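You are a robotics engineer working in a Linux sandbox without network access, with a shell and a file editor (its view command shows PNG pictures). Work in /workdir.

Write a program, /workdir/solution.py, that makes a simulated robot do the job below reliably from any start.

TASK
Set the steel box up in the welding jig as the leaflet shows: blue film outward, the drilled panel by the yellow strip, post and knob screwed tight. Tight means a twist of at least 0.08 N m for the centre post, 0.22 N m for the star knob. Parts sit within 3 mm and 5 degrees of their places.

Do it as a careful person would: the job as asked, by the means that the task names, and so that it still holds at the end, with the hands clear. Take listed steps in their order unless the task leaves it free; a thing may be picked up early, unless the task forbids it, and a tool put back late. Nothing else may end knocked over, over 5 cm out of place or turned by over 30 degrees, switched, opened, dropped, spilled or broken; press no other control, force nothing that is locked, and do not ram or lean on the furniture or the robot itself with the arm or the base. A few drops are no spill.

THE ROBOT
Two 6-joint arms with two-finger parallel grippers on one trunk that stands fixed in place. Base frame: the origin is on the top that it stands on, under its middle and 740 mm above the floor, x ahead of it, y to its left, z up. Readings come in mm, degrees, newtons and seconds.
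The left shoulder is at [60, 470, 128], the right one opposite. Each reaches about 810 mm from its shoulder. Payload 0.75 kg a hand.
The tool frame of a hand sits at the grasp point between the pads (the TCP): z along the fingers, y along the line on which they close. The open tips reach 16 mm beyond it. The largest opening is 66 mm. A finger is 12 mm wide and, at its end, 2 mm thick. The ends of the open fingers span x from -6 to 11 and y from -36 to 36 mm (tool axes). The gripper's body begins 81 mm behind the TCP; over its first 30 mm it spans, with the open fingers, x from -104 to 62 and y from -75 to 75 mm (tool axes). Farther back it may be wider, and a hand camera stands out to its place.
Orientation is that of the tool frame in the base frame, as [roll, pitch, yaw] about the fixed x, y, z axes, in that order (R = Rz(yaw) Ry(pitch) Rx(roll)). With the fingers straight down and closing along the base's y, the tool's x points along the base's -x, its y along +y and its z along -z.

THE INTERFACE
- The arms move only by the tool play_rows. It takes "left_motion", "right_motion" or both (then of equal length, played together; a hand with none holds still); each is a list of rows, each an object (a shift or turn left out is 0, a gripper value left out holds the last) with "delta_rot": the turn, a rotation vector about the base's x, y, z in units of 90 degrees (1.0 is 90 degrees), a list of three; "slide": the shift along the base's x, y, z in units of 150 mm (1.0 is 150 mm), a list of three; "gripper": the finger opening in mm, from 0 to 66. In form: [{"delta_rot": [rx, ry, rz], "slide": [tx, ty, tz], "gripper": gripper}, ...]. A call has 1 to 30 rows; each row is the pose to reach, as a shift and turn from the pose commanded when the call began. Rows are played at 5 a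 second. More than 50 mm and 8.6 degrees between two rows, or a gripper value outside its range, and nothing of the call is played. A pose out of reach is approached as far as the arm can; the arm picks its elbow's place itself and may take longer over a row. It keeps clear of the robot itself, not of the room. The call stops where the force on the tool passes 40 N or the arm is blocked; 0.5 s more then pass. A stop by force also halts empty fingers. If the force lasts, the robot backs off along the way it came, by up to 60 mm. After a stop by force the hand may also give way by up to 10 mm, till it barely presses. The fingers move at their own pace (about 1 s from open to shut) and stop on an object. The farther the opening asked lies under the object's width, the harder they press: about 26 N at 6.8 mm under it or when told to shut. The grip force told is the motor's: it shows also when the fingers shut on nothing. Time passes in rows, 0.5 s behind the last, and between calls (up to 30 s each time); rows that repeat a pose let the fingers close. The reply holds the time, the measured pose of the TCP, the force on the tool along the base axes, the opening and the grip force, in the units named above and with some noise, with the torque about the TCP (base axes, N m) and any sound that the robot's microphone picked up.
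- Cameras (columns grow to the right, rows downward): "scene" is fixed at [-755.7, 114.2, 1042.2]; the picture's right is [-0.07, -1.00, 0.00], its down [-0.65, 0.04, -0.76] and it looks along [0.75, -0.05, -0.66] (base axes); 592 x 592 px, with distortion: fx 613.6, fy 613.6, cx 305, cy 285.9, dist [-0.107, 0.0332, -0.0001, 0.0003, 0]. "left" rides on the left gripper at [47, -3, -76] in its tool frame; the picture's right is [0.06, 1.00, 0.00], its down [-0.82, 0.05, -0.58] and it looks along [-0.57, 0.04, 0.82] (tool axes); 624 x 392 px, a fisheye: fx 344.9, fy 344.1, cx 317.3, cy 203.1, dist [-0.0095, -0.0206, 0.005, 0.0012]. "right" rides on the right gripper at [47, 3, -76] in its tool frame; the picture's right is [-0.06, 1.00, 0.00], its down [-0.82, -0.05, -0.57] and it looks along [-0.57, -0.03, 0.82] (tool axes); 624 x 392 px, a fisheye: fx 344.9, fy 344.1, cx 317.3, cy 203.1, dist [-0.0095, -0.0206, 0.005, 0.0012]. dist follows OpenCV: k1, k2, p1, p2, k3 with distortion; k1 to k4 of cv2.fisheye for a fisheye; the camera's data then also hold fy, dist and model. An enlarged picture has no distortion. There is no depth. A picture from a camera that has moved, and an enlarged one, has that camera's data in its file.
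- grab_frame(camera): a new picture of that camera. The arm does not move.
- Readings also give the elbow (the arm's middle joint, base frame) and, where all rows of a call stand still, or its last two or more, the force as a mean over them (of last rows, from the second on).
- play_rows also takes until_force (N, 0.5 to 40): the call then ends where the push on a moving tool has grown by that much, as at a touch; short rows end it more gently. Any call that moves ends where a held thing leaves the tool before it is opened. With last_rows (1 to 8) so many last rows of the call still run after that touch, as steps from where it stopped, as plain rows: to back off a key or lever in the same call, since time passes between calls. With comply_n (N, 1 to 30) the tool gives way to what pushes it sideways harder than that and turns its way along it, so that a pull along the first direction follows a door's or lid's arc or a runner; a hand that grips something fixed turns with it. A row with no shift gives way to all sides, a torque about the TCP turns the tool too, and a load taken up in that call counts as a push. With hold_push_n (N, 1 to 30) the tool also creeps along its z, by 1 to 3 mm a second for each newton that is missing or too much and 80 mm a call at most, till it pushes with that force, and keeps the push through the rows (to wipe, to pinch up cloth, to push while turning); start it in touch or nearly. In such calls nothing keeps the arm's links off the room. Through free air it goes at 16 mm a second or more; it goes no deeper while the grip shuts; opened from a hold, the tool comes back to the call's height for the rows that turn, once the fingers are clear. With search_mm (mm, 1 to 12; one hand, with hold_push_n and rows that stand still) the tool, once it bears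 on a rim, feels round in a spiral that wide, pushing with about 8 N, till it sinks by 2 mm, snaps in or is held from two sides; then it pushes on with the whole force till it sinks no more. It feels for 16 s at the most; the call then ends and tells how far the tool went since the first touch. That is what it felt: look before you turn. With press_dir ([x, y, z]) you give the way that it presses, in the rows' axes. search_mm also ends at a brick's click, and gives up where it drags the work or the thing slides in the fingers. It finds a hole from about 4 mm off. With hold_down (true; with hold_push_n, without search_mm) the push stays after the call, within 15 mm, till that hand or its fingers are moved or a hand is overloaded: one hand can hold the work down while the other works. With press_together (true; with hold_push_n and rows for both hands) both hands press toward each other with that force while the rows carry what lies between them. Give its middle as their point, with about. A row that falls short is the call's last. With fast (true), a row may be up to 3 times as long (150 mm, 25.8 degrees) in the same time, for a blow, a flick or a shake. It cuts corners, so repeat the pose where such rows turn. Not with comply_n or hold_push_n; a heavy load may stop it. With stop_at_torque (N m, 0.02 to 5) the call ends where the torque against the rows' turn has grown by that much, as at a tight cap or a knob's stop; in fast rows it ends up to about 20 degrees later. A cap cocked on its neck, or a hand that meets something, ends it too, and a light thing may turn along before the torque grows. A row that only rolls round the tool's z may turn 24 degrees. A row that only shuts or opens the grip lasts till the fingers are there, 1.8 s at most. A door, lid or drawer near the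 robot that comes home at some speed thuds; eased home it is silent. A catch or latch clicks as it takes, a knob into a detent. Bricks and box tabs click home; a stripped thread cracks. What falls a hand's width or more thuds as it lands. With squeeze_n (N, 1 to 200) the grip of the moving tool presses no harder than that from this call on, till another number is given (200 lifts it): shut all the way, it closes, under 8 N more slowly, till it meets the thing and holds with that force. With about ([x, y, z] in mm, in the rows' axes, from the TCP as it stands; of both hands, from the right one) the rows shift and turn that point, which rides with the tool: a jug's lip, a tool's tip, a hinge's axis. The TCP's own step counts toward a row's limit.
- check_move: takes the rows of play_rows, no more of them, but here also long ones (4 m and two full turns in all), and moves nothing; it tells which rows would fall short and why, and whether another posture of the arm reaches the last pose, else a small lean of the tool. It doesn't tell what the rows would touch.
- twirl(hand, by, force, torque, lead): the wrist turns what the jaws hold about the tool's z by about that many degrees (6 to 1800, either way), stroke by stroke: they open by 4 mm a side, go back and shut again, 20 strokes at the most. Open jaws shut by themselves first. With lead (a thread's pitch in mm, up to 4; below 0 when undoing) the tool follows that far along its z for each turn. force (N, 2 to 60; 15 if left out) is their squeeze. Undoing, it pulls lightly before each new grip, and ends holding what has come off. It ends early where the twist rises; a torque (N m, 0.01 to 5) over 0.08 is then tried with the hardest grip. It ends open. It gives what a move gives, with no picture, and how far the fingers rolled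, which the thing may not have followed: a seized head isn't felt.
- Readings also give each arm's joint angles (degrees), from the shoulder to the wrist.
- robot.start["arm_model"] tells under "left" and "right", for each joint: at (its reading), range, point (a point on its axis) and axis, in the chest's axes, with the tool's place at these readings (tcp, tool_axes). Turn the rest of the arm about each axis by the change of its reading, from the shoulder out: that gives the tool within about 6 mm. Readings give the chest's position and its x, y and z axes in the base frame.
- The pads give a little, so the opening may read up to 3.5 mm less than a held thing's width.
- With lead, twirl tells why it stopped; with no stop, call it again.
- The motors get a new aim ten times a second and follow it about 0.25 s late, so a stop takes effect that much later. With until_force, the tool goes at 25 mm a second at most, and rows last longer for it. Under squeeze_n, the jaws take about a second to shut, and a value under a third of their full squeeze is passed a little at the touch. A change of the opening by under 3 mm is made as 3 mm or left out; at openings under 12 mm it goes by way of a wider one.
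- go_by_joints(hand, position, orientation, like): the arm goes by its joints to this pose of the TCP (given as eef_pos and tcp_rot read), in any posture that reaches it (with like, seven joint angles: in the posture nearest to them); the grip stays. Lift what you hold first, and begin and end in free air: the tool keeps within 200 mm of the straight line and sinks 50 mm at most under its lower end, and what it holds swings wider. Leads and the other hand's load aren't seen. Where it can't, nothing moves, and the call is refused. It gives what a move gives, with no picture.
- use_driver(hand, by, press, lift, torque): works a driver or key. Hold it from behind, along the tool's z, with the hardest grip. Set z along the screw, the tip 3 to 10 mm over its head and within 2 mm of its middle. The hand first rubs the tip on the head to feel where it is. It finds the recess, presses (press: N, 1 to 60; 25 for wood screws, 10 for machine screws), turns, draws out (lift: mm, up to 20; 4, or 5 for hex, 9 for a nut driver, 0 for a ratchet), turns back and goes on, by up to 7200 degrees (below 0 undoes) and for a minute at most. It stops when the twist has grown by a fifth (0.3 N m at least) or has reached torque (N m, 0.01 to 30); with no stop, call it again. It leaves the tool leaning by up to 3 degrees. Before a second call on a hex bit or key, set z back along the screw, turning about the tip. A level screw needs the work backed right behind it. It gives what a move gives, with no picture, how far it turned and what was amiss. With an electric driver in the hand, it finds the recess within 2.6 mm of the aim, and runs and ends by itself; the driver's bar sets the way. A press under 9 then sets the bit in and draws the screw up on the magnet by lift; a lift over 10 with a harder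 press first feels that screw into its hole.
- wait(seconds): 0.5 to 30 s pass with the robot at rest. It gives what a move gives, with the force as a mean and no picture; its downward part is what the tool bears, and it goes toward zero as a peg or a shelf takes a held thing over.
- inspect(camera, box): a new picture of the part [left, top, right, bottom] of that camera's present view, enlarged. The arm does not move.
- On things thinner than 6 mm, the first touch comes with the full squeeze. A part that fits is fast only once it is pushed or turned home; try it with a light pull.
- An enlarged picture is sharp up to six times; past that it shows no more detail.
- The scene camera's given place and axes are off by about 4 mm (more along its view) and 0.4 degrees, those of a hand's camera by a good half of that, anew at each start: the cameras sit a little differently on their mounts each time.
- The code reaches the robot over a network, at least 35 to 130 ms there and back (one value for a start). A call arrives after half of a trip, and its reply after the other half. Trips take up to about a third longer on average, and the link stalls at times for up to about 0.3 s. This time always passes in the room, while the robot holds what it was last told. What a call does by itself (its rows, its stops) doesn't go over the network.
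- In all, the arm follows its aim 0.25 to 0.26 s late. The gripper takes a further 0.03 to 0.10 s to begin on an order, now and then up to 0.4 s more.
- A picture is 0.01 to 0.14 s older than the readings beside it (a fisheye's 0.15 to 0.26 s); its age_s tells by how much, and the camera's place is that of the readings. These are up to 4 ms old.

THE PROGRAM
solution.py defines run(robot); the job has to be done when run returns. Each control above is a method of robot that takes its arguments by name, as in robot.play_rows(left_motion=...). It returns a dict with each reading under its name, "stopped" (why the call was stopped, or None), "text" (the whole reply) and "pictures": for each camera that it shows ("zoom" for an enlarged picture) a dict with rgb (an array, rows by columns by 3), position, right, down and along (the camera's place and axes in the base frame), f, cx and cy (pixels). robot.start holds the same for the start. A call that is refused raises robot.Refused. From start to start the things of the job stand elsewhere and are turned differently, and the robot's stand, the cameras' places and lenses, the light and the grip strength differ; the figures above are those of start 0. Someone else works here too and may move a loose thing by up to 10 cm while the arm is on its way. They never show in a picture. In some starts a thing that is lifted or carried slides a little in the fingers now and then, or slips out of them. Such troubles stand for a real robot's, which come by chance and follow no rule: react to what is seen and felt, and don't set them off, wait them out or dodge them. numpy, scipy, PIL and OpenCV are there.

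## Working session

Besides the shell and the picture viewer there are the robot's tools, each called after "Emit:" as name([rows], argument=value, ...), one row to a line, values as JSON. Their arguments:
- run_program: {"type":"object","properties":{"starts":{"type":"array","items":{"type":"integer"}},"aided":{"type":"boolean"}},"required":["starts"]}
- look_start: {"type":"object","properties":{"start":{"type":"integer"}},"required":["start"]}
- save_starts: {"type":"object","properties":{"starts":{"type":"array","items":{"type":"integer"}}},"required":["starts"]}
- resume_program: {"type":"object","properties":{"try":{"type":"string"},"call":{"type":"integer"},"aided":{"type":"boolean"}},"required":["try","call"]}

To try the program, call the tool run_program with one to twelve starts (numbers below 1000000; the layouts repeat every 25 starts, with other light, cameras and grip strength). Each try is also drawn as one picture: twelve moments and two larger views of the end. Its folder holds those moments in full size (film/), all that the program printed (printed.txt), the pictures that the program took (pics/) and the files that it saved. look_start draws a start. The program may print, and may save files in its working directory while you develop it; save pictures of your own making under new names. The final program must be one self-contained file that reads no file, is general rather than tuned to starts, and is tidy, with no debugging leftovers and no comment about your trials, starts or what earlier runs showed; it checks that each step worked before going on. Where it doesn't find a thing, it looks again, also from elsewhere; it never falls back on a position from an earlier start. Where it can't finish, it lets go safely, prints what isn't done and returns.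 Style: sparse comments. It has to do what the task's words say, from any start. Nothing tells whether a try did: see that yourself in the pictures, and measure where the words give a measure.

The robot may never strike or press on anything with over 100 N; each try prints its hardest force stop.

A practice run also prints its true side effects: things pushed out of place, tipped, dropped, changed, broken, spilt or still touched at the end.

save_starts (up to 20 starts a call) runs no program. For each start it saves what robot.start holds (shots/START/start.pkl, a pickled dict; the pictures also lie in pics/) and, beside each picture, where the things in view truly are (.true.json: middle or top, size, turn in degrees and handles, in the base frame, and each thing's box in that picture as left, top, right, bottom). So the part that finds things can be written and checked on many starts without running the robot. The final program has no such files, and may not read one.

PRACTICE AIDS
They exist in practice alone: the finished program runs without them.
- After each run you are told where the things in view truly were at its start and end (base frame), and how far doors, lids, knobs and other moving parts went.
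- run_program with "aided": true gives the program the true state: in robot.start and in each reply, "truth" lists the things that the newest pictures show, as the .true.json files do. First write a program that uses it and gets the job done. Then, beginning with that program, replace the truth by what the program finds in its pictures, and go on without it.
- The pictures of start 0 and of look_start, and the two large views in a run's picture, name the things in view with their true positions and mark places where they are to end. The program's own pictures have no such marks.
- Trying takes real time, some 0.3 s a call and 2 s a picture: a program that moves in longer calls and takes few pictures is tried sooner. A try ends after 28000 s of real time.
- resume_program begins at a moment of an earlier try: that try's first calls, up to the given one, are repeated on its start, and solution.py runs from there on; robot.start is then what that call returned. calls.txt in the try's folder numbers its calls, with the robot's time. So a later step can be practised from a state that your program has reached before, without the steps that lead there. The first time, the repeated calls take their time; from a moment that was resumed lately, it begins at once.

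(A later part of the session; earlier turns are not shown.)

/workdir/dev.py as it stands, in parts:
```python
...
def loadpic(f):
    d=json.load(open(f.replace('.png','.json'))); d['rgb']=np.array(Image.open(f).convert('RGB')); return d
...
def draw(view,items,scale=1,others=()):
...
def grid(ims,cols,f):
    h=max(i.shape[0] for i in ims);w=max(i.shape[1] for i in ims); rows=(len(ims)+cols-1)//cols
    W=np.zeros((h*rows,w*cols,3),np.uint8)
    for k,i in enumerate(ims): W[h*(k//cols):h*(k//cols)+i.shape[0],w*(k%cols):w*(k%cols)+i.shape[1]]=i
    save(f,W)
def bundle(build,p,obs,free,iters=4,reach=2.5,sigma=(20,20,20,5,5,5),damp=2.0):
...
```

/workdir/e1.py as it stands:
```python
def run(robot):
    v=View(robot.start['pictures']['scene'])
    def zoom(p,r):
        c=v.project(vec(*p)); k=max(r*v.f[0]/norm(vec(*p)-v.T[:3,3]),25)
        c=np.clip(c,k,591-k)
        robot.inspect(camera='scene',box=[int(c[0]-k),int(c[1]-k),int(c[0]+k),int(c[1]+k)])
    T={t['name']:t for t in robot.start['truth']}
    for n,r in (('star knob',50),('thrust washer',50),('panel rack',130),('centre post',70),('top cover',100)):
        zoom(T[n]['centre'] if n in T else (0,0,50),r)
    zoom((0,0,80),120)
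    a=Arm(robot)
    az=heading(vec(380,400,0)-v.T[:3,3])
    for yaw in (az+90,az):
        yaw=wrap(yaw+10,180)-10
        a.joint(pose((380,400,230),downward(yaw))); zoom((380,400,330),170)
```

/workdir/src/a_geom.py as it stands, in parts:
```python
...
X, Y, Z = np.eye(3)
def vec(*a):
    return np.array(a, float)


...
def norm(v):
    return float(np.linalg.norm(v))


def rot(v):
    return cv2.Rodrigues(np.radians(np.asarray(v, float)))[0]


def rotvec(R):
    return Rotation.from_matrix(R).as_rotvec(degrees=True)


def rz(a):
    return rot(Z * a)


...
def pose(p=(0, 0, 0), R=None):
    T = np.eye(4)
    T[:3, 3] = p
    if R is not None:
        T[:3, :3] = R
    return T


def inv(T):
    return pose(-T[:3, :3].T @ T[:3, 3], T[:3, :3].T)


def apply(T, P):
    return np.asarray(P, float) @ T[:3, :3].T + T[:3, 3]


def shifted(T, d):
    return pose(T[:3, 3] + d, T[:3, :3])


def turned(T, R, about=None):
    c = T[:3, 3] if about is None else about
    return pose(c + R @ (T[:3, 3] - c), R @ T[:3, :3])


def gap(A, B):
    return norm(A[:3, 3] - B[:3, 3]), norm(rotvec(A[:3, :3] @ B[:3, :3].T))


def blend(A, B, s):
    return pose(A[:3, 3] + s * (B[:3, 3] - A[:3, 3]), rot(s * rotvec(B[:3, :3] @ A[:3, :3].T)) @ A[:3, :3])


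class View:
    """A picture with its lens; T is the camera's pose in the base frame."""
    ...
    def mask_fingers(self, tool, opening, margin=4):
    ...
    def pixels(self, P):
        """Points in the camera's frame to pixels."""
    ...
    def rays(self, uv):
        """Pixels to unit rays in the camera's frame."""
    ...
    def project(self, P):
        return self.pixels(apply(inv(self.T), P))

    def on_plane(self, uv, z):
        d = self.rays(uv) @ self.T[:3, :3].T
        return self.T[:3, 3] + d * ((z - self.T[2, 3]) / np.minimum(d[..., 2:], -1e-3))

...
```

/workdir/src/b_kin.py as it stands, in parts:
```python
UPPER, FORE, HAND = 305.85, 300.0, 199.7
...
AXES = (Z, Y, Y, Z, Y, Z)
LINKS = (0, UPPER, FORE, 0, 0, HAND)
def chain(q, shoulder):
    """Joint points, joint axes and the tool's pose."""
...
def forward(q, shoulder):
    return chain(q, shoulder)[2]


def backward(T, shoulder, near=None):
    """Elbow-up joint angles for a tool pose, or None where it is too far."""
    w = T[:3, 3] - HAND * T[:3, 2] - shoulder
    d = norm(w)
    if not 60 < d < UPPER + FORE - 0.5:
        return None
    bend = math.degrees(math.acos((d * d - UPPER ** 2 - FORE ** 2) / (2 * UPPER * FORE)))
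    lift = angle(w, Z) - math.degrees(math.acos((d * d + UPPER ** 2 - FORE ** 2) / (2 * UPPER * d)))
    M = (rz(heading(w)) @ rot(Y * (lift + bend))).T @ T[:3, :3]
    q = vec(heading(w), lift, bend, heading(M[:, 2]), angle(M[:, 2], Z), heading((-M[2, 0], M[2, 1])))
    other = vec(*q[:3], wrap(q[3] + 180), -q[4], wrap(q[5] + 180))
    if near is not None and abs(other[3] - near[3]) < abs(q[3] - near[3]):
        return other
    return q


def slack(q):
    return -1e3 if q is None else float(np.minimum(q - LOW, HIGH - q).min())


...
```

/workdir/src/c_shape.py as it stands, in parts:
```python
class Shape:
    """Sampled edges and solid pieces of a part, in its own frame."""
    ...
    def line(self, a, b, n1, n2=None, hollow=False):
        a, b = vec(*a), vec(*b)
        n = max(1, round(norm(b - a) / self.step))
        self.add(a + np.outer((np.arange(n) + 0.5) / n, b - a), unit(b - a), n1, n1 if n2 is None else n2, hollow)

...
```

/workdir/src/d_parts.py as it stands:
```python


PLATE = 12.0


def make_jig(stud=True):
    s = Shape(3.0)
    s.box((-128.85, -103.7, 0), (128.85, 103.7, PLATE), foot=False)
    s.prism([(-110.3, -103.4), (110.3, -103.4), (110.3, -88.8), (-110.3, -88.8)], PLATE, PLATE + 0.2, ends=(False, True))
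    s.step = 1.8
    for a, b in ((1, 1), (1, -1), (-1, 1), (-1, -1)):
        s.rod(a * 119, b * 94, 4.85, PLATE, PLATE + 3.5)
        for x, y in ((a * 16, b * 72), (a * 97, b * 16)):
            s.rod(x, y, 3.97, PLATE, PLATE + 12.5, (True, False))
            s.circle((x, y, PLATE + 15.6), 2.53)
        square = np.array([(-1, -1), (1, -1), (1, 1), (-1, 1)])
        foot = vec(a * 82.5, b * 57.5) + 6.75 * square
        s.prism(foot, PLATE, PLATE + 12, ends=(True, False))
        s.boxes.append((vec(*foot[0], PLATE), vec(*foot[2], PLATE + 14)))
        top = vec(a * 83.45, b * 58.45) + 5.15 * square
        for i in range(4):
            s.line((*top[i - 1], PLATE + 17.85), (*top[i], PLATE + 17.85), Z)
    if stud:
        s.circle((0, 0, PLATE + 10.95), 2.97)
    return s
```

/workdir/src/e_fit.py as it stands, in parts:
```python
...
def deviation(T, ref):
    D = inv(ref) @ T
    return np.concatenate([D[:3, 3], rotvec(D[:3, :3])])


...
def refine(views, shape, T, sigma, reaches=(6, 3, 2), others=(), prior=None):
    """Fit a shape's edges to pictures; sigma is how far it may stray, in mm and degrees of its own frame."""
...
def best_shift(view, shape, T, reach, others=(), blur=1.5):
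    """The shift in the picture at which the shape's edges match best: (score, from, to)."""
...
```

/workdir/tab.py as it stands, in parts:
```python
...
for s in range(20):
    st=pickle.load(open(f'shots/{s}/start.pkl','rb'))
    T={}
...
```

View /tmp/a.png

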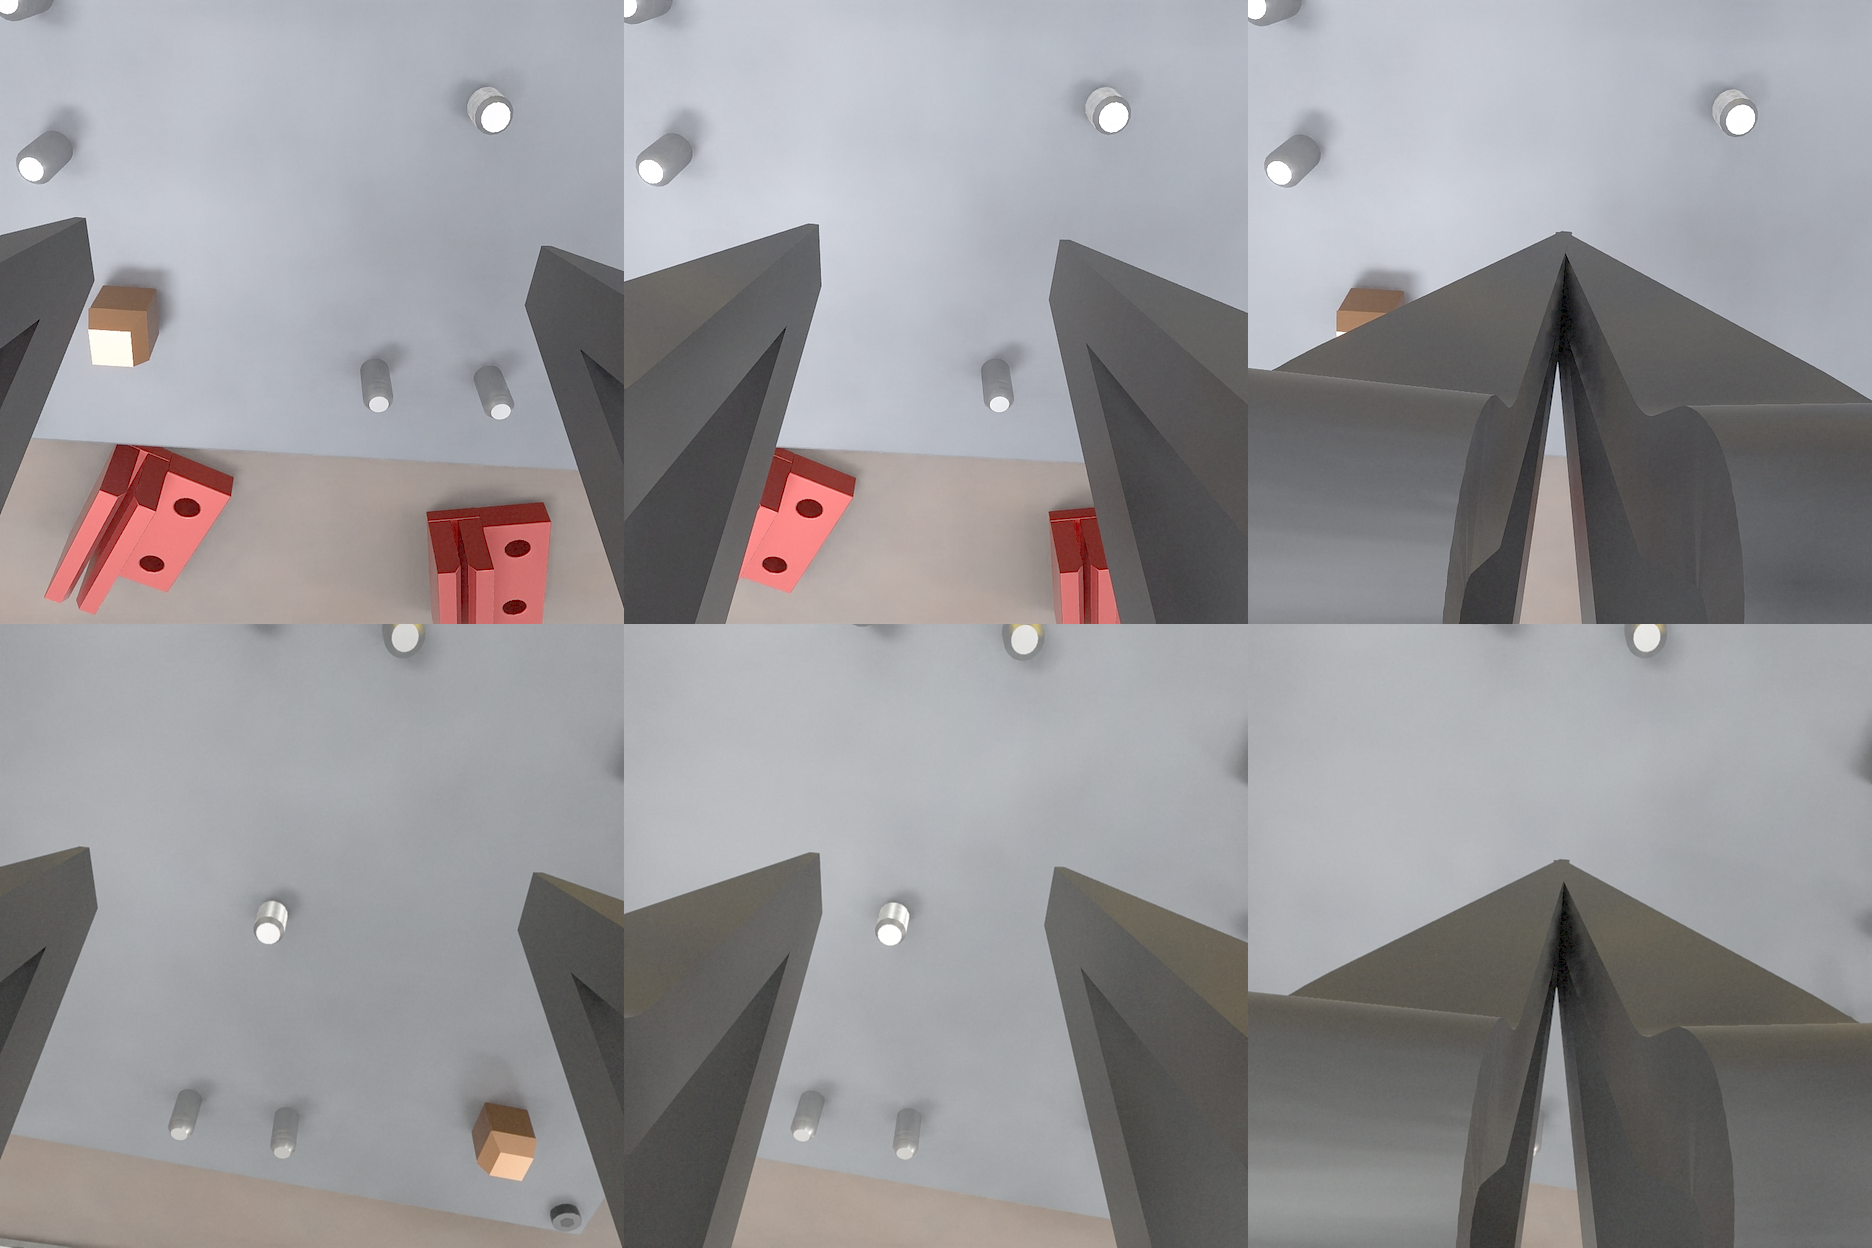

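```bash
cd /workdir; cat > t2.py <<'E'
from dev import *
P0=dict(xa=5,xb=-4.8,z=15.8,y0=0.0,bx=-8.5,by=2.5,th=1.2)
def fingers(p,g):
    s=Shape(0.7)
    for k in (1,-1):
        f=lambda x,y,z:(x,k*(g/2+p['y0']+y),z)
        s.step=0.7
        s.line(f(p['xa']-.5,0,p['z']),f(p['xb']+.5,0,p['z']),-Z)
        a=vec(p['xb'],0,p['z']); b=a+vec(p['bx'],p['by'],-36); s.step=1.5; s.line(f(*(a+(b-a)*.05)),f(*(a+(b-a)*.6)),-Z)
        s.step=0.15; s.line(f(p['xa'],0.25,p['z']),f(p['xa'],p['th']-.2,p['z']),-Z)
    return s
def start(v,sh,T):
    c=max(((best_shift(v,sh,shifted(T,T[:3,2]*dz),14*v.f[0]/345,blur=1.5),dz) for dz in (-4,-2,0,2,4)),key=lambda t:t[0][0])
    b=c[0]; T=shifted(T,T[:3,2]*c[1]); d=norm(apply(T,Z*16)-v.T[:3,3]); T=shifted(T,v.T[:3,:3]@(v.rays(b[2])-v.rays(b[1]))*d)
    return refine([v],sh,T,(5,5,5,.01,.01,.01),(6,4,3,2))
obs=[]
for s in (1,2,5,7):
    L=pickle.load(open(f'runs/005_start{s}/log.pkl','rb'))
    for e in L:
        if e['kind']=='shot' and e['tag'] in('gz66','gz50','gz35','gz20'):
            v=View(e['pic']); g=e['r']['left_opening']; f=start(v,fingers(P0,g),e['T']); print(s,e['tag'],g,deviation(f.T,e['T'])[:3],round(f.share,2))
            obs.append([v,f.T,g])
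for g in (66,35):
  p=bundle(lambda p:fingers(p,g),P0,[o[:2] for o in obs if round(o[2])==g],['xb','bx','by'],3,sigma=(5,5,5,.01,.01,.01))
grid([draw(o[0],[(fingers(P0,o[2]),o[1])],2)[300:900] for o in obs[:4]],1,'/tmp/a.png')
E
python3 t2.py
```

```text
1 gz66 66.0 [0.46 2.04 0.31] 0.66
1 gz50 49.9 [1.06 2.07 0.14] 0.73
1 gz35 35.0 [1.18 1.74 0.72] 0.73
1 gz20 19.9 [1.15 1.7  0.78] 0.91
2 gz66 66.1 [ 1.57  0.43 -2.51] 0.61
2 gz50 50.2 [ 2.49  0.4  -2.28] 0.58
2 gz35 35.0 [ 2.19  0.47 -2.23] 0.8
2 gz20 20.1 [ 1.97  0.49 -1.38] 1.0
5 gz66 65.9 [ 0.56 -0.96 -0.38] 0.62
5 gz50 49.9 [ 0.67 -0.85 -0.14] 0.75
5 gz35 35.0 [ 0.76 -1.1   0.14] 0.86
5 gz20 20.0 [ 0.93 -0.96  0.48] 1.0
7 gz66 65.9 [0.35 1.91 2.24] 0.59
7 gz50 50.0 [0.27 2.   2.61] 0.62
7 gz35 35.0 [-0.09  1.82  3.09] 0.92
7 gz20 19.9 [0.1  1.77 2.8 ] 1.0
0 0.629 {'xb': -4.85, 'bx': -9.33, 'by': 2.11}
1 0.855 {'xb': -5.01, 'bx': -10.07, 'by': 2.22}
2 0.957 {'xb': -5.05, 'bx': -10.72, 'by': 2.48}
0 0.828 {'xb': -5.15, 'bx': -9.13, 'by': 2.54}
1 0.965 {'xb': -5.17, 'bx': -9.99, 'by': 2.74}
2 0.984 {'xb': -5.16, 'bx': -10.63, 'by': 2.92}
```

```bash
cd /workdir; python3 - <<'E'
from dev import *
ims=[]
for s in range(20):
    st=pickle.load(open(f'shots/{s}/start.pkl','rb')); v=View(st['pictures']['scene'])
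    xs,ys=np.meshgrid(np.arange(950,-150,-2.8),np.arange(800,-350,-2.8),indexing='ij')
    uv=v.project(np.stack([xs,ys,0*xs+8],-1)).astype(np.float32)
    im=cv2.remap(v.rgb,uv,None,cv2.INTER_LINEAR); cv2.putText(im,str(s),(5,20),0,.7,(255,255,0),2); ims.append(im)
grid(ims,5,'/tmp/a.png')
E
```

```text
(no output)
```

View /tmp/a.png

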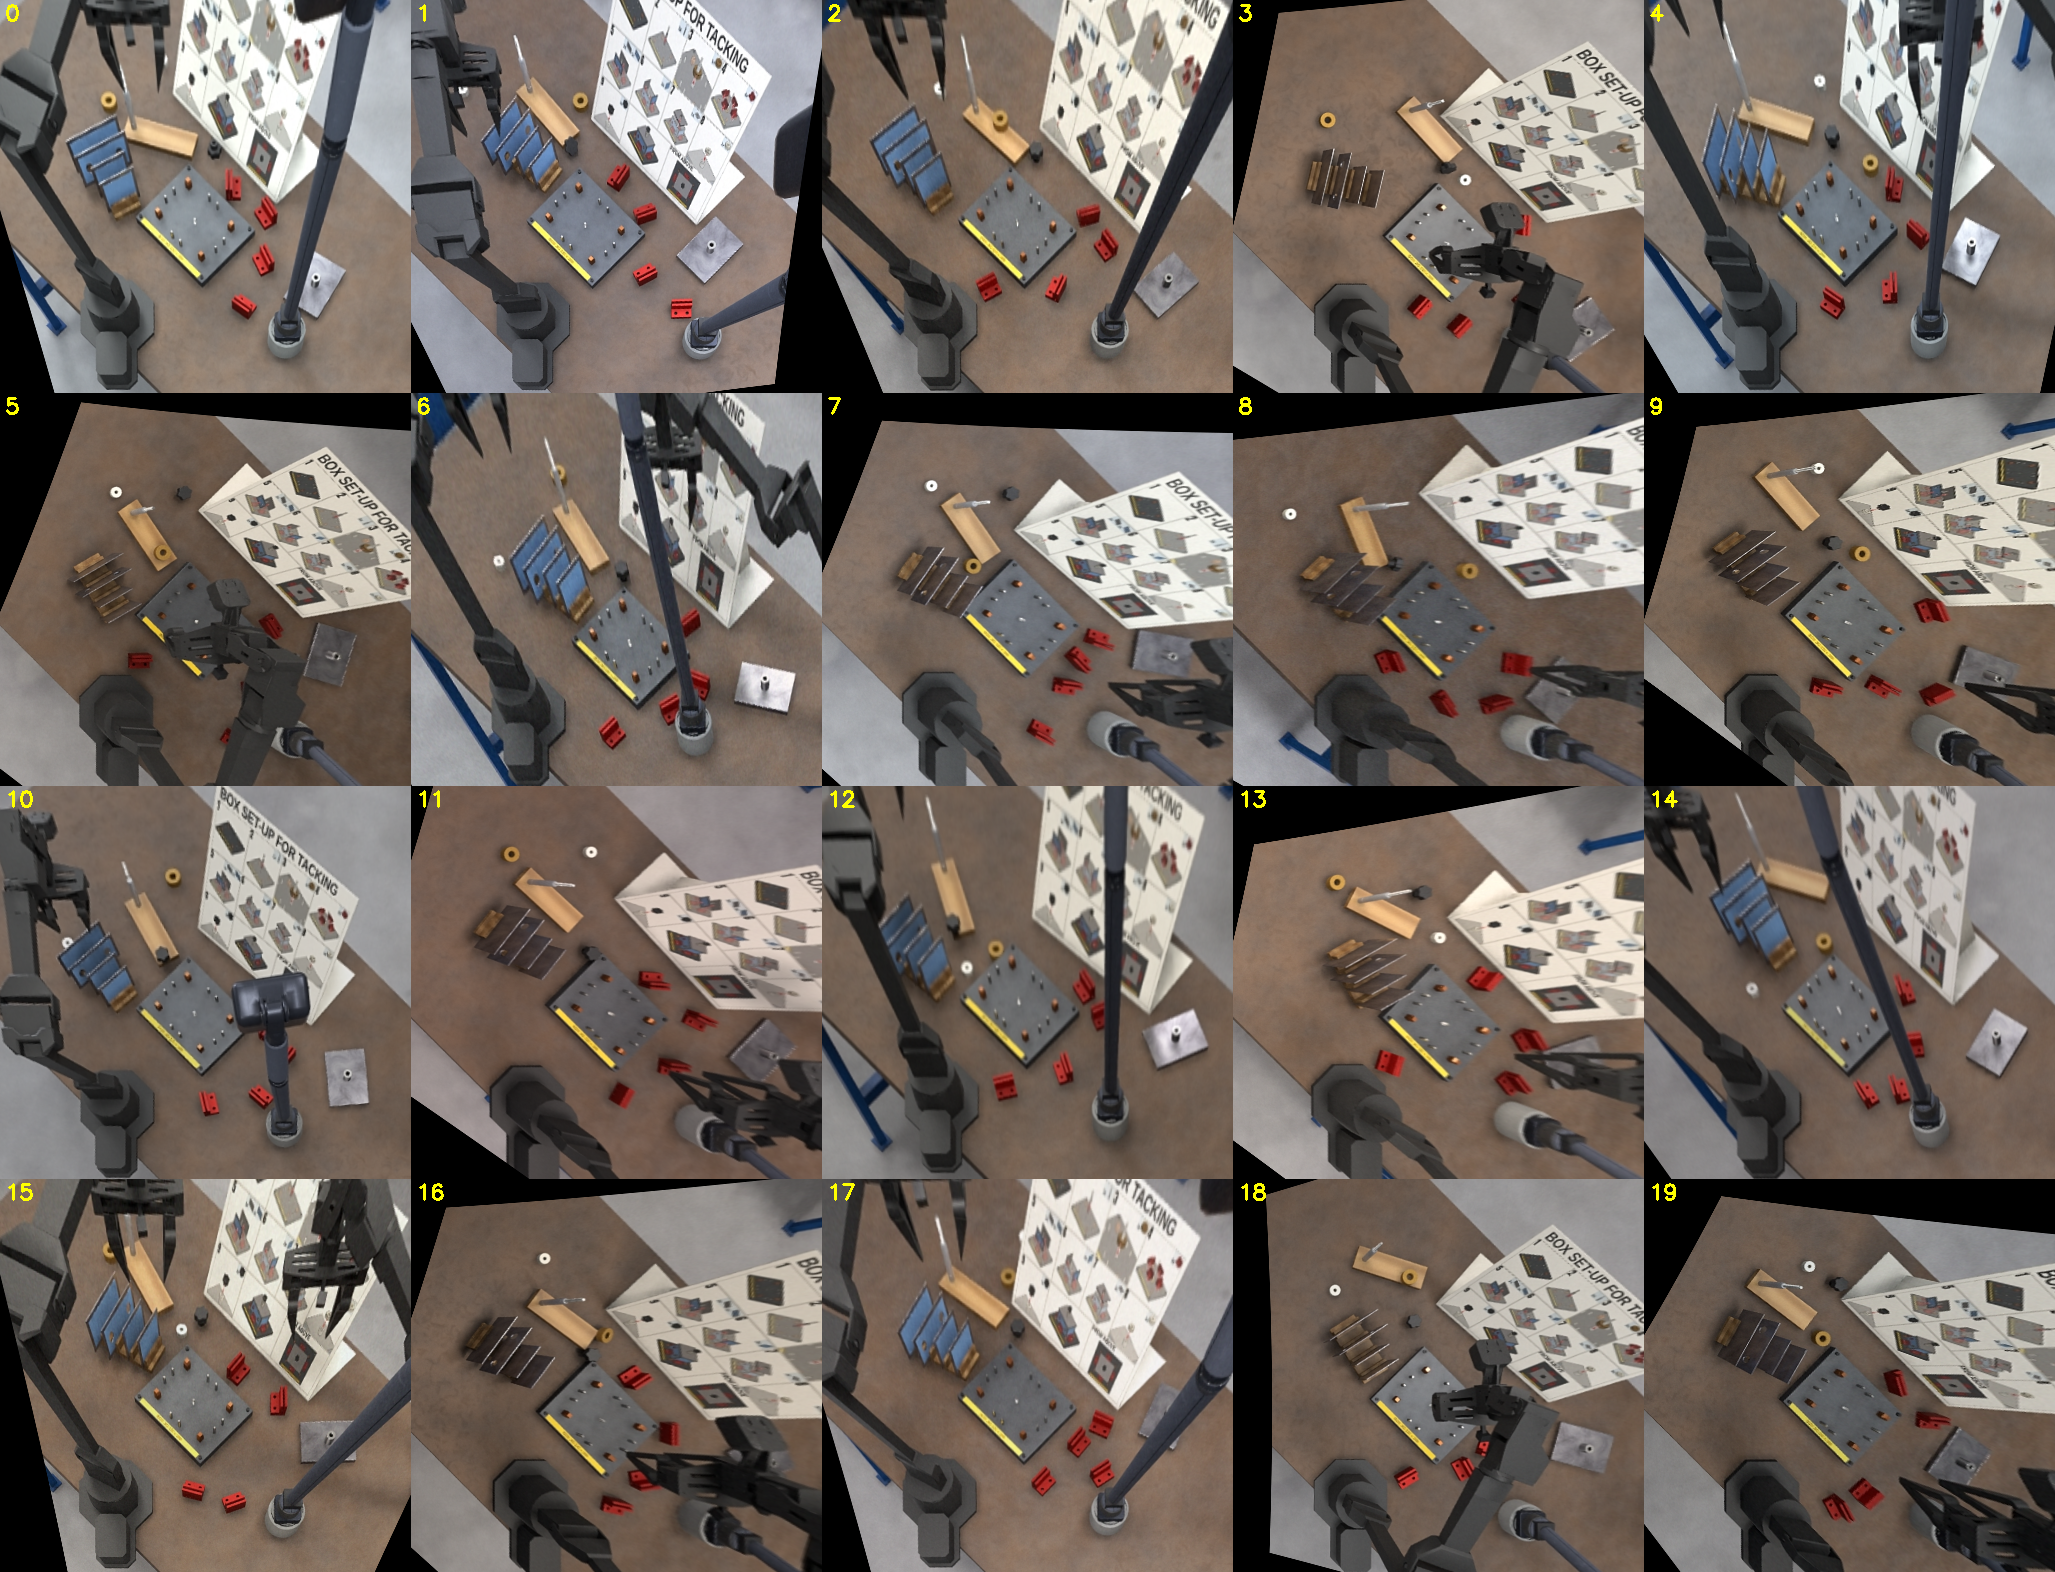

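```bash
cd /workdir; python3 - <<'E'
from dev import *
fs=sorted(glob.glob('runs/006_start*/pics/*zoom.png')); fs=[f for i,f in enumerate(fs) if i%8>=6]
print(fs)
grid([(255*(loadpic(f)['rgb']/255.)**.6).astype(np.uint8) for f in fs],2,'/tmp/a.png')
E
```

```text
['runs/006_start0/pics/008_zoom.png', 'runs/006_start0/pics/011_zoom.png', 'runs/006_start9/pics/008_zoom.png', 'runs/006_start9/pics/011_zoom.png']
```

View /tmp/a.png

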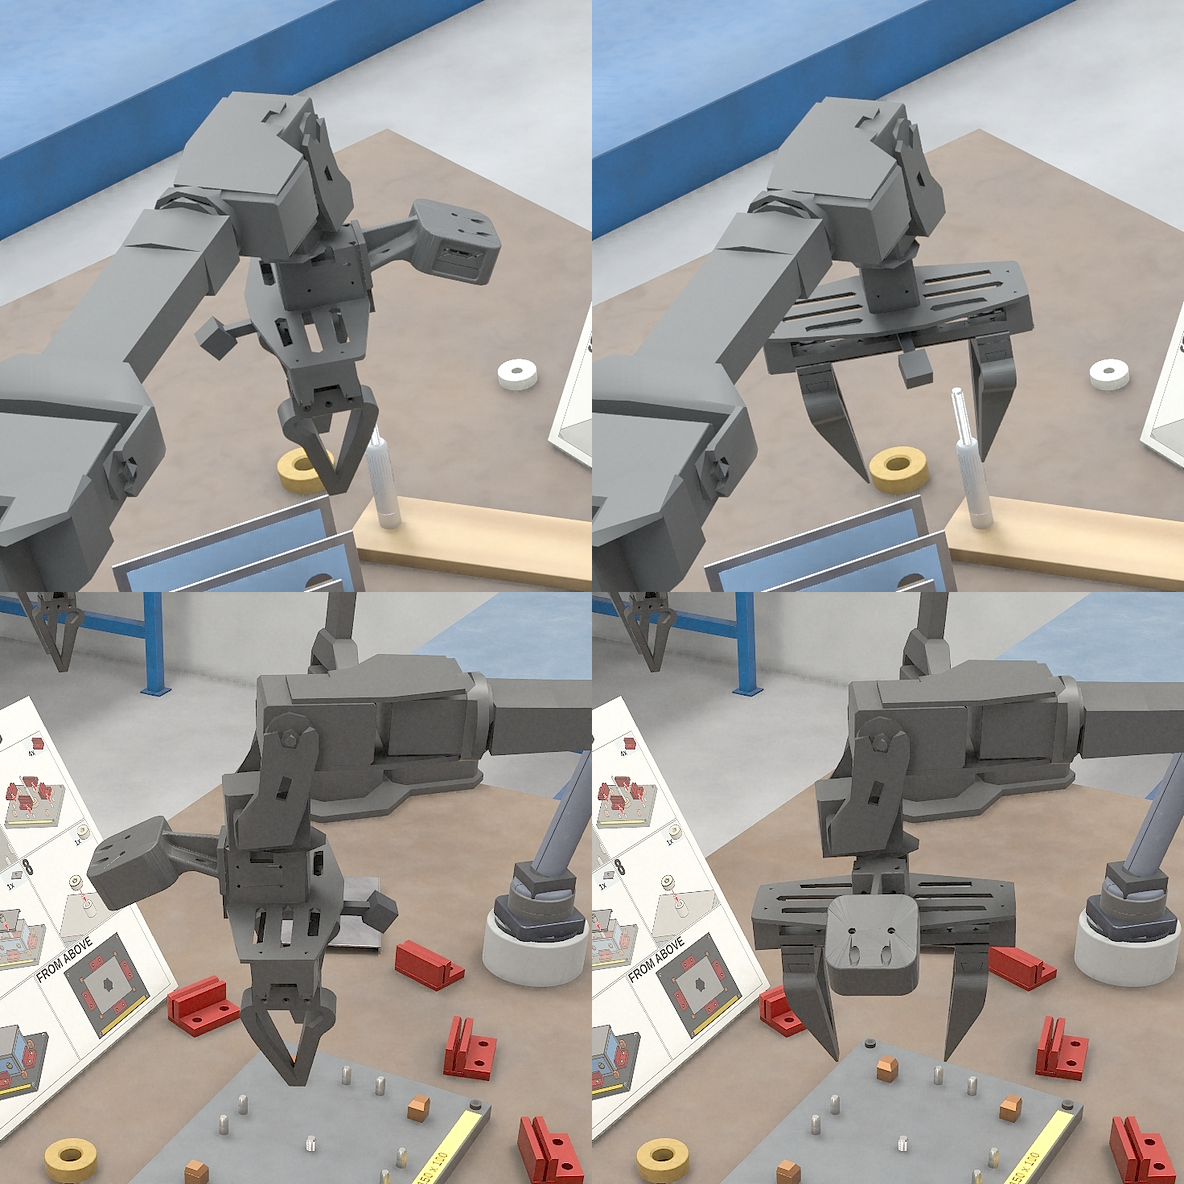

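```bash
cd /workdir; cat > src/f_calib.py <<'E'


class Calibration:
    """How the true hand departs from the pose that the motors read, learned from sights of the jig."""

    SAG = vec(0, 0.04, 0.09, 0.8, 0.62, 0)
    # Each joint's tilt (6 x 3), its sag (6), the tool's shift (3), the camera's tilt (3), the jig's x, y and yaw.
    SPREAD = vec(.3, .3, .3, .2, .4, .2, .2, .5, .2, .3, .3, 3.5, .3, 3.5, .3, .3, .3, 3.5,
                 .01, .03, .04, .25, .2, .01, 1, 1, 3, .25, .25, .25, 30, 30, 6)
    FLOOR = np.diag(vec(.15, .15, .2, .06, .06, .05) ** 2)

    def __init__(self, shoulder):
        self.shoulder = shoulder
        self.x = np.zeros(len(self.SPREAD))
        self.mount = np.zeros(3)
        self.origin = np.eye(4)
        self.sights = []

    def torques(self, q, load):
        points, axes, T = chain(q, self.shoulder)
        masses = ((1, 0.8, points[1] + 0.65 * (points[2] - points[1])),
                  (2, 0.75, points[2] + 0.63 * (points[3] - points[2])),
                  (5, 0.7, apply(T, (-13, 0, -118))), (5, load, apply(T, (0, 0, 20))))
        total = np.zeros(6)
        for last, kg, p in masses:
            d = p - points[:last + 1]
            total[:last + 1] += 0.00981 * kg * (d[:, 0] * axes[:last + 1, 1] - d[:, 1] * axes[:last + 1, 0])
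        return total

    def frames(self, q, torques):
        R, p, joints = np.eye(3), self.shoulder, []
        for j, a in enumerate(q + (self.SAG + self.x[18:24]) * torques):
            R = R @ rot(self.x[3 * j:3 * j + 3])
            joints.append((p, R))
            R = R @ rot(AXES[j] * a)
            p = p + R[:, 2] * LINKS[j]
        return joints, pose(p + R @ self.x[24:27], R)

    def tool(self, q, load):
        return self.frames(q, self.torques(q, load))[1]

    def joints(self, T, load, near=None, rounds=3):
        """The readings at which the true tool has this pose."""
        read = T
        for _ in range(rounds):
            q = backward(read, self.shoulder, near, clamp=True)
            read = forward(q, self.shoulder) @ inv(self.tool(q, load)) @ T
        return backward(read, self.shoulder, near)

    def camera(self, given):
        """The camera's pose in the tool's frame."""
        return turned(shifted(given, self.mount), rot(self.x[27:30]))

    def jig(self):
        return turned(shifted(self.origin, vec(*self.x[30:32], 0)), rz(self.x[32]))

    def learn(self, q, load, view, fit):
        weight = np.linalg.inv(2 * np.linalg.inv(fit.info + 1e-4 * np.eye(6)) + self.FLOOR)
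        self.sights.append((q, self.torques(q, load), view.given, inv(view.T) @ fit.T, weight))
        for _ in range(3):
            info, pull = np.diag(self.SPREAD ** -2), -self.x * self.SPREAD ** -2
            for sight in self.sights:
                miss, J = self.linearise(*sight[:4])
                weight = sight[4]
                if len(self.sights) > 8:
                    weight = weight / (1 + miss @ weight @ miss / 40)
                info += J.T @ weight @ J
                pull -= J.T @ weight @ miss
            self.x += np.linalg.solve(info, pull)

    def linearise(self, q, torques, given, seen):
        joints, tool = self.frames(q, torques)
        camera, jig = tool @ self.camera(given), self.jig()
        T = camera @ seen

        def spin(p, axes):
            return np.hstack([np.radians(np.cross(axes, T[:3, 3] - p)), axes])

        def slide(axes):
            return np.hstack([axes, 0 * axes])

        rows = [spin(p, R.T) for p, R in joints]
        rows += [spin(p, (R @ axis)[None]) * t for (p, R), axis, t in zip(joints, AXES, torques)]
        rows += [slide(tool[:3, :3].T), spin(camera[:3, 3], tool[:3, :3].T),
                 -slide(np.eye(3)[:2]), -spin(jig[:3, 3], Z[None])]
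        return deviation(T, jig), np.kron(np.eye(2), jig[:3, :3].T) @ np.vstack(rows).T
E
cat > src/g_arm.py <<'E'


class Trouble(Exception):
    """A step did not work."""


class Arm:
    """One arm, steered in joint space with its friction taken into account."""

    BAND = vec(0.27, 0.4, 0.38, 0.13, 0.09, 0.17)
    BIAS = vec(0, 0.33, -0.1, 0, 0.93, 0)
    FINE = vec(0.025, 0.03, 0.03, 0.07, 0.07, 0.12)

    def __init__(self, robot, side):
        self.robot, self.side = robot, side
        self.shoulder = vec(*robot.start["arm_model"][side]["point"][0][:2], 0) + vec(*robot.start["chest position"])
        self.model = Calibration(self.shoulder)
        self.load = 0.0
        self.note(robot.start)
        self.resync()

    def note(self, reply):
        self.reply = reply
        said = {k[len(self.side) + 1:]: v for k, v in reply.items() if k.startswith(self.side + "_")}
        self.read = pose(said["eef_pos"], Rotation.from_euler("xyz", said["tcp_rot"], degrees=True).as_matrix())
        j, s = said["joint angles"], -1 if self.side == "left" else 1
        self.q = backward(self.read, self.shoulder, vec(0, 0, 0, s * j[4], j[5], 0), clamp=True)
        self.opening = said["opening"]

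    def resync(self):
        """Estimate the commanded pose anew, after a call that moved it by itself."""
        self.bias, self.way = self.BIAS.copy(), np.zeros(6)
        self.goal = self.q.copy()
        self.aim = forward(self.q - self.bias, self.shoulder)

    @property
    def T(self):
        return self.model.tool(self.q, self.load)

    def joints(self, T):
        q = self.model.joints(T, self.load, self.q)
        if slack(q) < 0.5:
            raise Trouble("a pose is out of reach")
        return q

    def send(self, aims, grip=None, **options):
        """Play commanded poses; False if the robot stopped them."""
        steps, last = [], self.aim
        for T in aims:
            far, turn = gap(T, last)
            n = max(1, math.ceil(far / 49), math.ceil(turn / 8.5))
            steps += [blend(last, T, (i + 1) / n) for i in range(n)]
            last = T
        for i in range(0, len(steps), 30):
            rows = [{"slide": ((T[:3, 3] - self.aim[:3, 3]) / 150).tolist(),
                     "delta_rot": (rotvec(T[:3, :3] @ self.aim[:3, :3].T) / 90).tolist()} for T in steps[i:i + 30]]
            if grip is not None:
                for row in rows:
                    row["gripper"] = float(np.clip(grip, 0, 66))
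            self.note(self.robot.play_rows(**{self.side + "_motion": rows}, **options))
            self.aim = steps[i + len(rows) - 1]
            if self.reply["stopped"] or "measured one" in self.reply["text"]:
                self.resync()
                self.aim = self.read
                return False
        return True

    def follow(self, path, grip=None, free=True, rest=1, **options):
        """Go through these readings, one a row; in free air what is missed corrects the later commands."""
        aims, last = [], self.q if free else self.goal
        for q in path:
            self.way = np.where(np.abs(q - last) > self.FINE, np.sign(q - last), self.way)
            aims.append(forward(q - self.bias + self.way * self.BAND, self.shoulder))
            last = q
        self.goal = last
        done = self.send(aims + aims[-1:] * rest, grip, **options)
        if done and free:
            self.bias = self.BIAS + np.clip(self.bias + self.q - self.goal - self.BIAS, -1.5, 1.5)
        return done

    def settle(self, T, within=0.35, tries=5):
        for _ in range(tries):
            far, turn = gap(self.T, T)
            if far < within and turn < within / 2 + 0.05:
                break
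            if not self.follow([self.joints(T)]):
                raise Trouble("the arm was stopped")

    def line(self, T, step=20.0, **options):
        start = self.T
        far, turn = gap(start, T)
        n = max(1, math.ceil(far / step), math.ceil(turn / 6))
        return self.follow([self.joints(blend(start, T, (i + 1) / n)) for i in range(n)], **options)

    def sweep(self, corners, grip=None, pace=1.0):
        """Go from corner to corner in joint space, easing in and out."""
        path, last = [], self.q
        for q in corners:
            poses = [forward(last + (q - last) * s, self.shoulder) for s in np.linspace(0, 1, 7)]
            rows = 6 * max(max(far / 44, turn / 8) for far, turn in map(gap, poses, poses[1:])) / pace
            if rows > 0.05:
                speed = np.concatenate([[0.4], np.ones(max(0, math.ceil(rows - 0.8))), [0.4]])
                path += [last + (q - last) * s for s in np.cumsum(speed) / speed.sum()]
            last = q
        if not self.follow(path or [last], grip):
            raise Trouble("the arm was stopped on its way")

    def grip(self, opening, squeeze=200):
        self.send([self.aim] * 3, opening, squeeze_n=squeeze)
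        return self.opening

    def look(self, centre=None, radius=0.0):
        """A picture from the hand, enlarged round a ball if one is given."""
        if centre is None:
            view = View(self.robot.grab_frame(camera=self.side)["pictures"][self.side])
        else:
            wide = self.lens
            p = apply(inv(self.T @ self.model.camera(wide.given)), centre)
            half = float(np.clip(wide.f[0] * radius / norm(p), 52, 190))
            c = np.clip(wide.pixels(p), half, vec(wide.w, wide.h) - half - 1)
            box = [int(v) for v in (*(c - half), *(c + half))]
            view = View(self.robot.inspect(camera=self.side, box=box)["pictures"]["zoom"])
        view.given = inv(self.read) @ view.T
        view.tool = self.T
        view.T = view.tool @ self.model.camera(view.given)
        view.mask_fingers(view.tool, self.opening)
        if centre is None:
            self.lens = view
        return view
E
python3 - <<'E'
import re
s=open('/workdir/src/b_kin.py').read()
s=s.replace('''def backward(T, shoulder, near=None):''','''def backward(T, shoulder, near=None, clamp=False):''').replace('''    d = norm(w)
    if not 60 < d < UPPER + FORE - 0.5:
        return None
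''','''    d = float(np.clip(norm(w), 60, UPPER + FORE - 0.5))
    if d != norm(w) and not clamp:
        return None
''')
open('/workdir/src/b_kin.py','w').write(s)
s=open('/workdir/src/d_parts.py').read()
s+='''

def make_fingertips(opening):
    s = Shape()
    for k in (1, -1):
        y = k * opening / 2
        for s.step, a, b in ((0.7, (6.7, y, 16), (-2.4, y, 16)), (0.15, (7.2, y + k * 0.25, 16), (7.2, y + k, 16)),
                             (1.5, (-3.45, y + k * 0.15, 14.2), (-9.5, y + k * 1.8, -5.6))):
            s.line(a, b, -Z)
    return s
'''
open('/workdir/src/d_parts.py','w').write(s)
E
python3 -c "
import pickle;st=pickle.load(open('shots/1/start.pkl','rb'));print(st.keys());print(st['arm_model']['left']);print(st['text'][:1500]); print({k:v for k,v in st['pictures']['left'].items() if k!='rgb'})
L=pickle.load(open('runs/005_start1/log.pkl','rb'))
m=[e for e in L if e['kind']=='move']
print(m[3]['r']['text']); print([e['r']['text'] for e in m if e['r']['stopped']][:1])
"; grep -h -i -m2 "short\|measured one" -r runs/004_start1/*.txt | cut -c1-400; cat jigfit.py | head -20
```

```text
dict_keys(['stopped', 'text', 't', 'left_eef_pos', 'left_tcp_rot', 'left_force', 'left_moment', 'left_opening', 'left_grip_force', 'left_joint angles', 'left_elbow', 'right_eef_pos', 'right_tcp_rot', 'right_force', 'right_moment', 'right_opening', 'right_grip_force', 'right_joint angles', 'right_elbow', 'chest position', 'chest axes', 'pictures', 'arm_model'])
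{'at': [-5.06, -16.98, 0.0, 97.29, -0.17, 100.74, -5.15], 'range': [[-175.0, 175.0], [-104.0, 70.0], [0.0, 0.0], [2.0, 178.0], [-175.0, 175.0], [-105.0, 126.0], [-175.0, 175.0]], 'point': [[60.0, 470.0, -48.0], [60.0, 470.0, 0.0], [60.0, 470.0, 0.0], [29.5, 467.3, 304.4], [225.9, 484.7, 338.0], [324.1, 493.4, 354.8], [322.1, 493.5, 250.1]], 'axis': [[0.0, 0.0, -1.0], [-0.0881, 0.9961, 0.0], [0.0, 0.0, 0.0], [-0.0881, 0.9961, 0.0], [-0.9819, -0.0869, -0.1682], [-0.0886, 0.9961, 0.0029], [0.0185, -0.0013, 0.9998]], 'slides': [False, False, False, False, False, False, False], 'tcp': [320.4, 493.6, 155.1], 'tool_axes': [[-0.9998, 0.0004, 0.0177], [0.0004, 1.0, 0.0013], [-0.0177, 0.0013, -0.9998]]}
t: 0.0
left_eef_pos: [320.4, 493.7, 283.1]
left_tcp_rot: [179.9, -1.0, -180.0]
left_force: [-0.2, 0.6, -0.6]
left_moment: [-0.01, 0.01, 0.02]
left_opening: 66.0
left_grip_force: 0.1
left_joint angles: [-5.1, -17.0, 0.0, 97.3, -0.2, 100.7, -5.2]
left_elbow: [29.0, 467.0, 432.1]
right_eef_pos: [395.2, -469.9, 202.4]
right_tcp_rot: [-179.9, -1.0, 179.9]
right_force: [0.6, 0.2, -0.3]
right_moment: [0.03, 0.02, 0.04]
right_opening: 66.0
right_grip_force: 0.1
right_joint angles: [0.1, -3.7, 0.0, 99.3, -0.1, 85.5, 0.1]
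right_elbow: [100.0, -469.9, 431.1]
chest position: [-0.0, 0.1, 127.9]
chest axes: [[1.0, 0.0, 0.0], [0.0, 1.0, 0.0], [0.0, 0.0, 1.0]]
{'position': array([275.5, 491. , 359.7]), 'right': array([-0.0597,  0.9982,  0.0012]), 'down': array([0.8266, 0.0488, 0.5608]), 'along': array([ 0.5597,  0.0345, -0.828 ]), 'f': 344.9, 'cx': 317.3, 'cy': 203.1, 'fy': 344.1, 'dist': array([-0.0095, -0.0206,  0.005 ,  0.0012]), 'model': 'fisheye', 'age_s': 0.224}
t: 8.6
left_eef_pos: [299.4, 281.0, 93.7]
left_tcp_rot: [179.9, 0.6, 134.9]
left_force: [1.0, 0.1, 2.0]
left_mean force: [0.75, -0.02, 1.68]
left_moment: [0.04, 0.08, -0.02]
left_opening: 66.0
left_grip_force: 0.1
left_joint angles: [38.3, -4.3, 0.0, 121.8, 0.0, 62.0, -6.8]
left_elbow: [89.2, 447.0, 432.0]
right_eef_pos: [395.1, -469.8, 202.4]
right_tcp_rot: [-179.9, -1.1, 179.9]
right_force: [0.0, -0.7, -0.4]
right_mean force: [0.02, 0.16, 0.2]
right_moment: [-0.02, -0.03, -0.01]
right_opening: 66.0
right_grip_force: 0.1
right_joint angles: [0.1, -3.7, 0.0, 99.3, -0.1, 85.5, 0.1]
right_elbow: [100.0, -469.9, 431.1]
left joints allow a turn about the tool's z of: [160.0, -180.0]
chest position: [-0.0, 0.1, 127.9]
chest axes: [[1.0, 0.0, 0.0], [0.0, 1.0, 0.0], [0.0, 0.0, 1.0]]
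["t: 171.4\nleft_eef_pos: [327.8, 278.2, 32.7]\nleft_tcp_rot: [-180.0, 0.6, 134.6]\nleft_force: [-2.7, 1.2, -0.2]\nleft_moment: [-0.04, -0.02, 0.01]\nleft_opening: 0.0\nleft_grip_force: 0.0\nleft_joint angles: [35.6, 6.4, 0.0, 122.1, 0.1, 50.9, -10.0]\nleft_elbow: [136.1, 416.0, 419.0]\nright_eef_pos: [394.9, -469.8, 202.4]\nright_tcp_rot: [180.0, -1.1, 179.9]\nright_force: [-0.4, 0.5, 0.5]\nright_moment: [0.02, 0.02, -0.01]\nright_opening: 66.0\nright_grip_force: 0.1\nright_joint angles: [0.0, -3.7, 0.0, 99.3, 0.0, 85.6, 0.0]\nright_elbow: [100.0, -469.9, 431.1]\nleft joints allow a turn about the tool's z of: [160.0, -180.0]\nchest position: [-0.0, 0.1, 127.9]\nchest axes: [[1.0, 0.0, 0.0], [0.0, 1.0, 0.0], [0.0, 0.0, 1.0]]\nstops so far: 1, the hardest at 47 N\nstopped in row 2 (left hand): the force on the tool passed its limit at 47 N (the readings are from after the stop); the commanded pose is now the measured one"]
from dev import *
P0=dict(hx=128,hy=104,sx=119,sy=94,sr=5.5,sh=4,px=97,py=72,pd=16,pr=4,ph=15,pt=18,ptr=2.6,cx=83,cy=58,cw=7,ch=12,ct=18,ctw=5,co=2,yx=110,y0=-102,y1=-88.5,ur=4,uh=11,ut=12,utr=3)
def jig(p):
    s=Shape(3)
    s.box((-p['hx'],-p['hy'],0),(p['hx'],p['hy'],12),foot=False)
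    c=[(-p['yx'],p['y0'],12.2),(p['yx'],p['y0'],12.2),(p['yx'],p['y1'],12.2),(-p['yx'],p['y1'],12.2)]
    for i in range(4): s.line(c[i-1],c[i],Z)
    s.step=1.8
    for a in (1,-1):
        for b in (1,-1):
            s.rod(a*p['sx'],b*p['sy'],p['sr'],12,12+p['sh'])
            for x,y in ((a*p['pd'],b*p['py']),(a*p['px'],b*p['pd'])):
                s.rod(x,y,p['pr'],12,12+p['ph'],(True,False)); s.circle((x,y,12+p['pt']),p['ptr'])
            x,y=a*p['cx'],b*p['cy']; w=p['cw']
            s.box((x-w,y-w,12),(x+w,y+w,12+p['ch']))
            s.edges=s.edges[~((s.edges[:,8]>0.9)&(np.abs(s.edges[:,2]-12-p['ch'])<1e-6)&(np.abs(s.edges[:,0]-x)<w+.1)&(np.abs(s.edges[:,1]-y)<w+.1))]
            x+=a*p['co'];y+=b*p['co'];w=p['ctw']
            c=[(x-w,y-w),(x+w,y-w),(x+w,y+w),(x-w,y+w)]
            for i in range(4): s.line((*c[i-1],12+p['ct']),(*c[i],12+p['ct']),Z)
    s.rod(0,0,p['ur'],12,12+p['uh'],(True,False)); s.circle((0,0,12+p['ut']),p['utr'])
```

```bash
cd /workdir; python3 - <<'E'
from dev import *
import collections
R=collections.defaultdict(list)
for s in range(20):
    st=pickle.load(open(f'shots/{s}/start.pkl','rb'))
    for cam in('scene','left'):
        v=View(st['pictures'][cam])
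        L=np.log(cv2.GaussianBlur(v.rgb.astype(np.float32),(0,0),.7)+8); F=np.stack([L[...,1],L[...,0]-L[...,1],L[...,2]-L[...,1]],-1)
        uv=np.stack(np.meshgrid(np.arange(v.w),np.arange(v.h)),-1); P=v.on_plane(uv,0)
        m=(np.linalg.norm(P[...,:2]-(400,300),axis=-1)<450)&(F[...,1]-F[...,2]>0.15)&(F[...,1]-F[...,2]<0.7)
        t=np.median(F[m],0); R[cam+' table'].append(t)
        if cam=='left': continue
        for th in json.load(open(f'shots/{s}/pics/000_{cam}.true.json'))['things']:
            if 'box' not in th: continue
            a,b,c,d=th['box']; w,h=(c-a)//5,(d-b)//5
            R[th['name']].append(np.median(F[b+h:d-h+1,a+w:c-w+1].reshape(-1,3),0)-t)
        y=(F[...,2]-t[2]<-0.55)&(F[...,1]-t[1]<0)&(np.linalg.norm(P[...,:2]-(300,280),axis=-1)<200); R['yellow'].append(np.median(F[y],0)-t)
for k,x in R.items(): x=np.array(x); print(k,len(x),np.median(x,0),np.percentile(x,10,0),np.percentile(x,90,0))
E
```

```text
scene table 20 [ 4.65  0.16 -0.13] [ 4.54  0.12 -0.15] [ 4.75  0.18 -0.1 ]
slotted block 78 [-0.96  1.02  0.04] [-1.31  0.9   0.01] [-0.59  1.16  0.06]
drilled side panel 20 [-0.21 -0.17  0.21] [-0.54 -0.35 -0.02] [-0.04  0.03  0.34]
short side panel 40 [-0.2  -0.18  0.23] [-0.62 -0.37 -0.05] [0.05 0.03 0.34]
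long side panel 20 [-0.15 -0.15  0.17] [-0.63 -0.35 -0.05] [-0.    0.02  0.34]
purge ring 20 [ 0.11  0.08 -0.44] [-0.03  0.07 -0.48] [ 0.32  0.1  -0.39]
top cover 20 [ 0.06 -0.13  0.15] [-0.21 -0.14  0.12] [ 0.64 -0.12  0.17]
centre post 20 [ 0.14 -0.06  0.06] [ 0.04 -0.08  0.04] [ 0.27 -0.05  0.08]
star knob 19 [-0.3  -0.13  0.12] [-0.6  -0.15  0.11] [-0.12 -0.13  0.13]
panel rack 20 [-0.35  0.01  0.04] [-0.58 -0.23 -0.07] [-0.12  0.03  0.24]
peg board 17 [ 0.41  0.04 -0.17] [ 0.33  0.03 -0.22] [ 0.43  0.05 -0.15]
leaflet 7 [ 0.56 -0.13  0.08] [ 0.   -0.14  0.07] [ 0.69 -0.12  0.1 ]
yellow 20 [ 0.74 -0.07 -0.7 ] [ 0.67 -0.11 -0.79] [ 0.78 -0.03 -0.61]
left table 20 [ 4.66  0.15 -0.12] [ 4.51  0.13 -0.15] [ 4.8   0.19 -0.09]
thrust washer 18 [ 0.73 -0.14  0.09] [ 0.49 -0.16  0.07] [ 0.9  -0.11  0.12]
```

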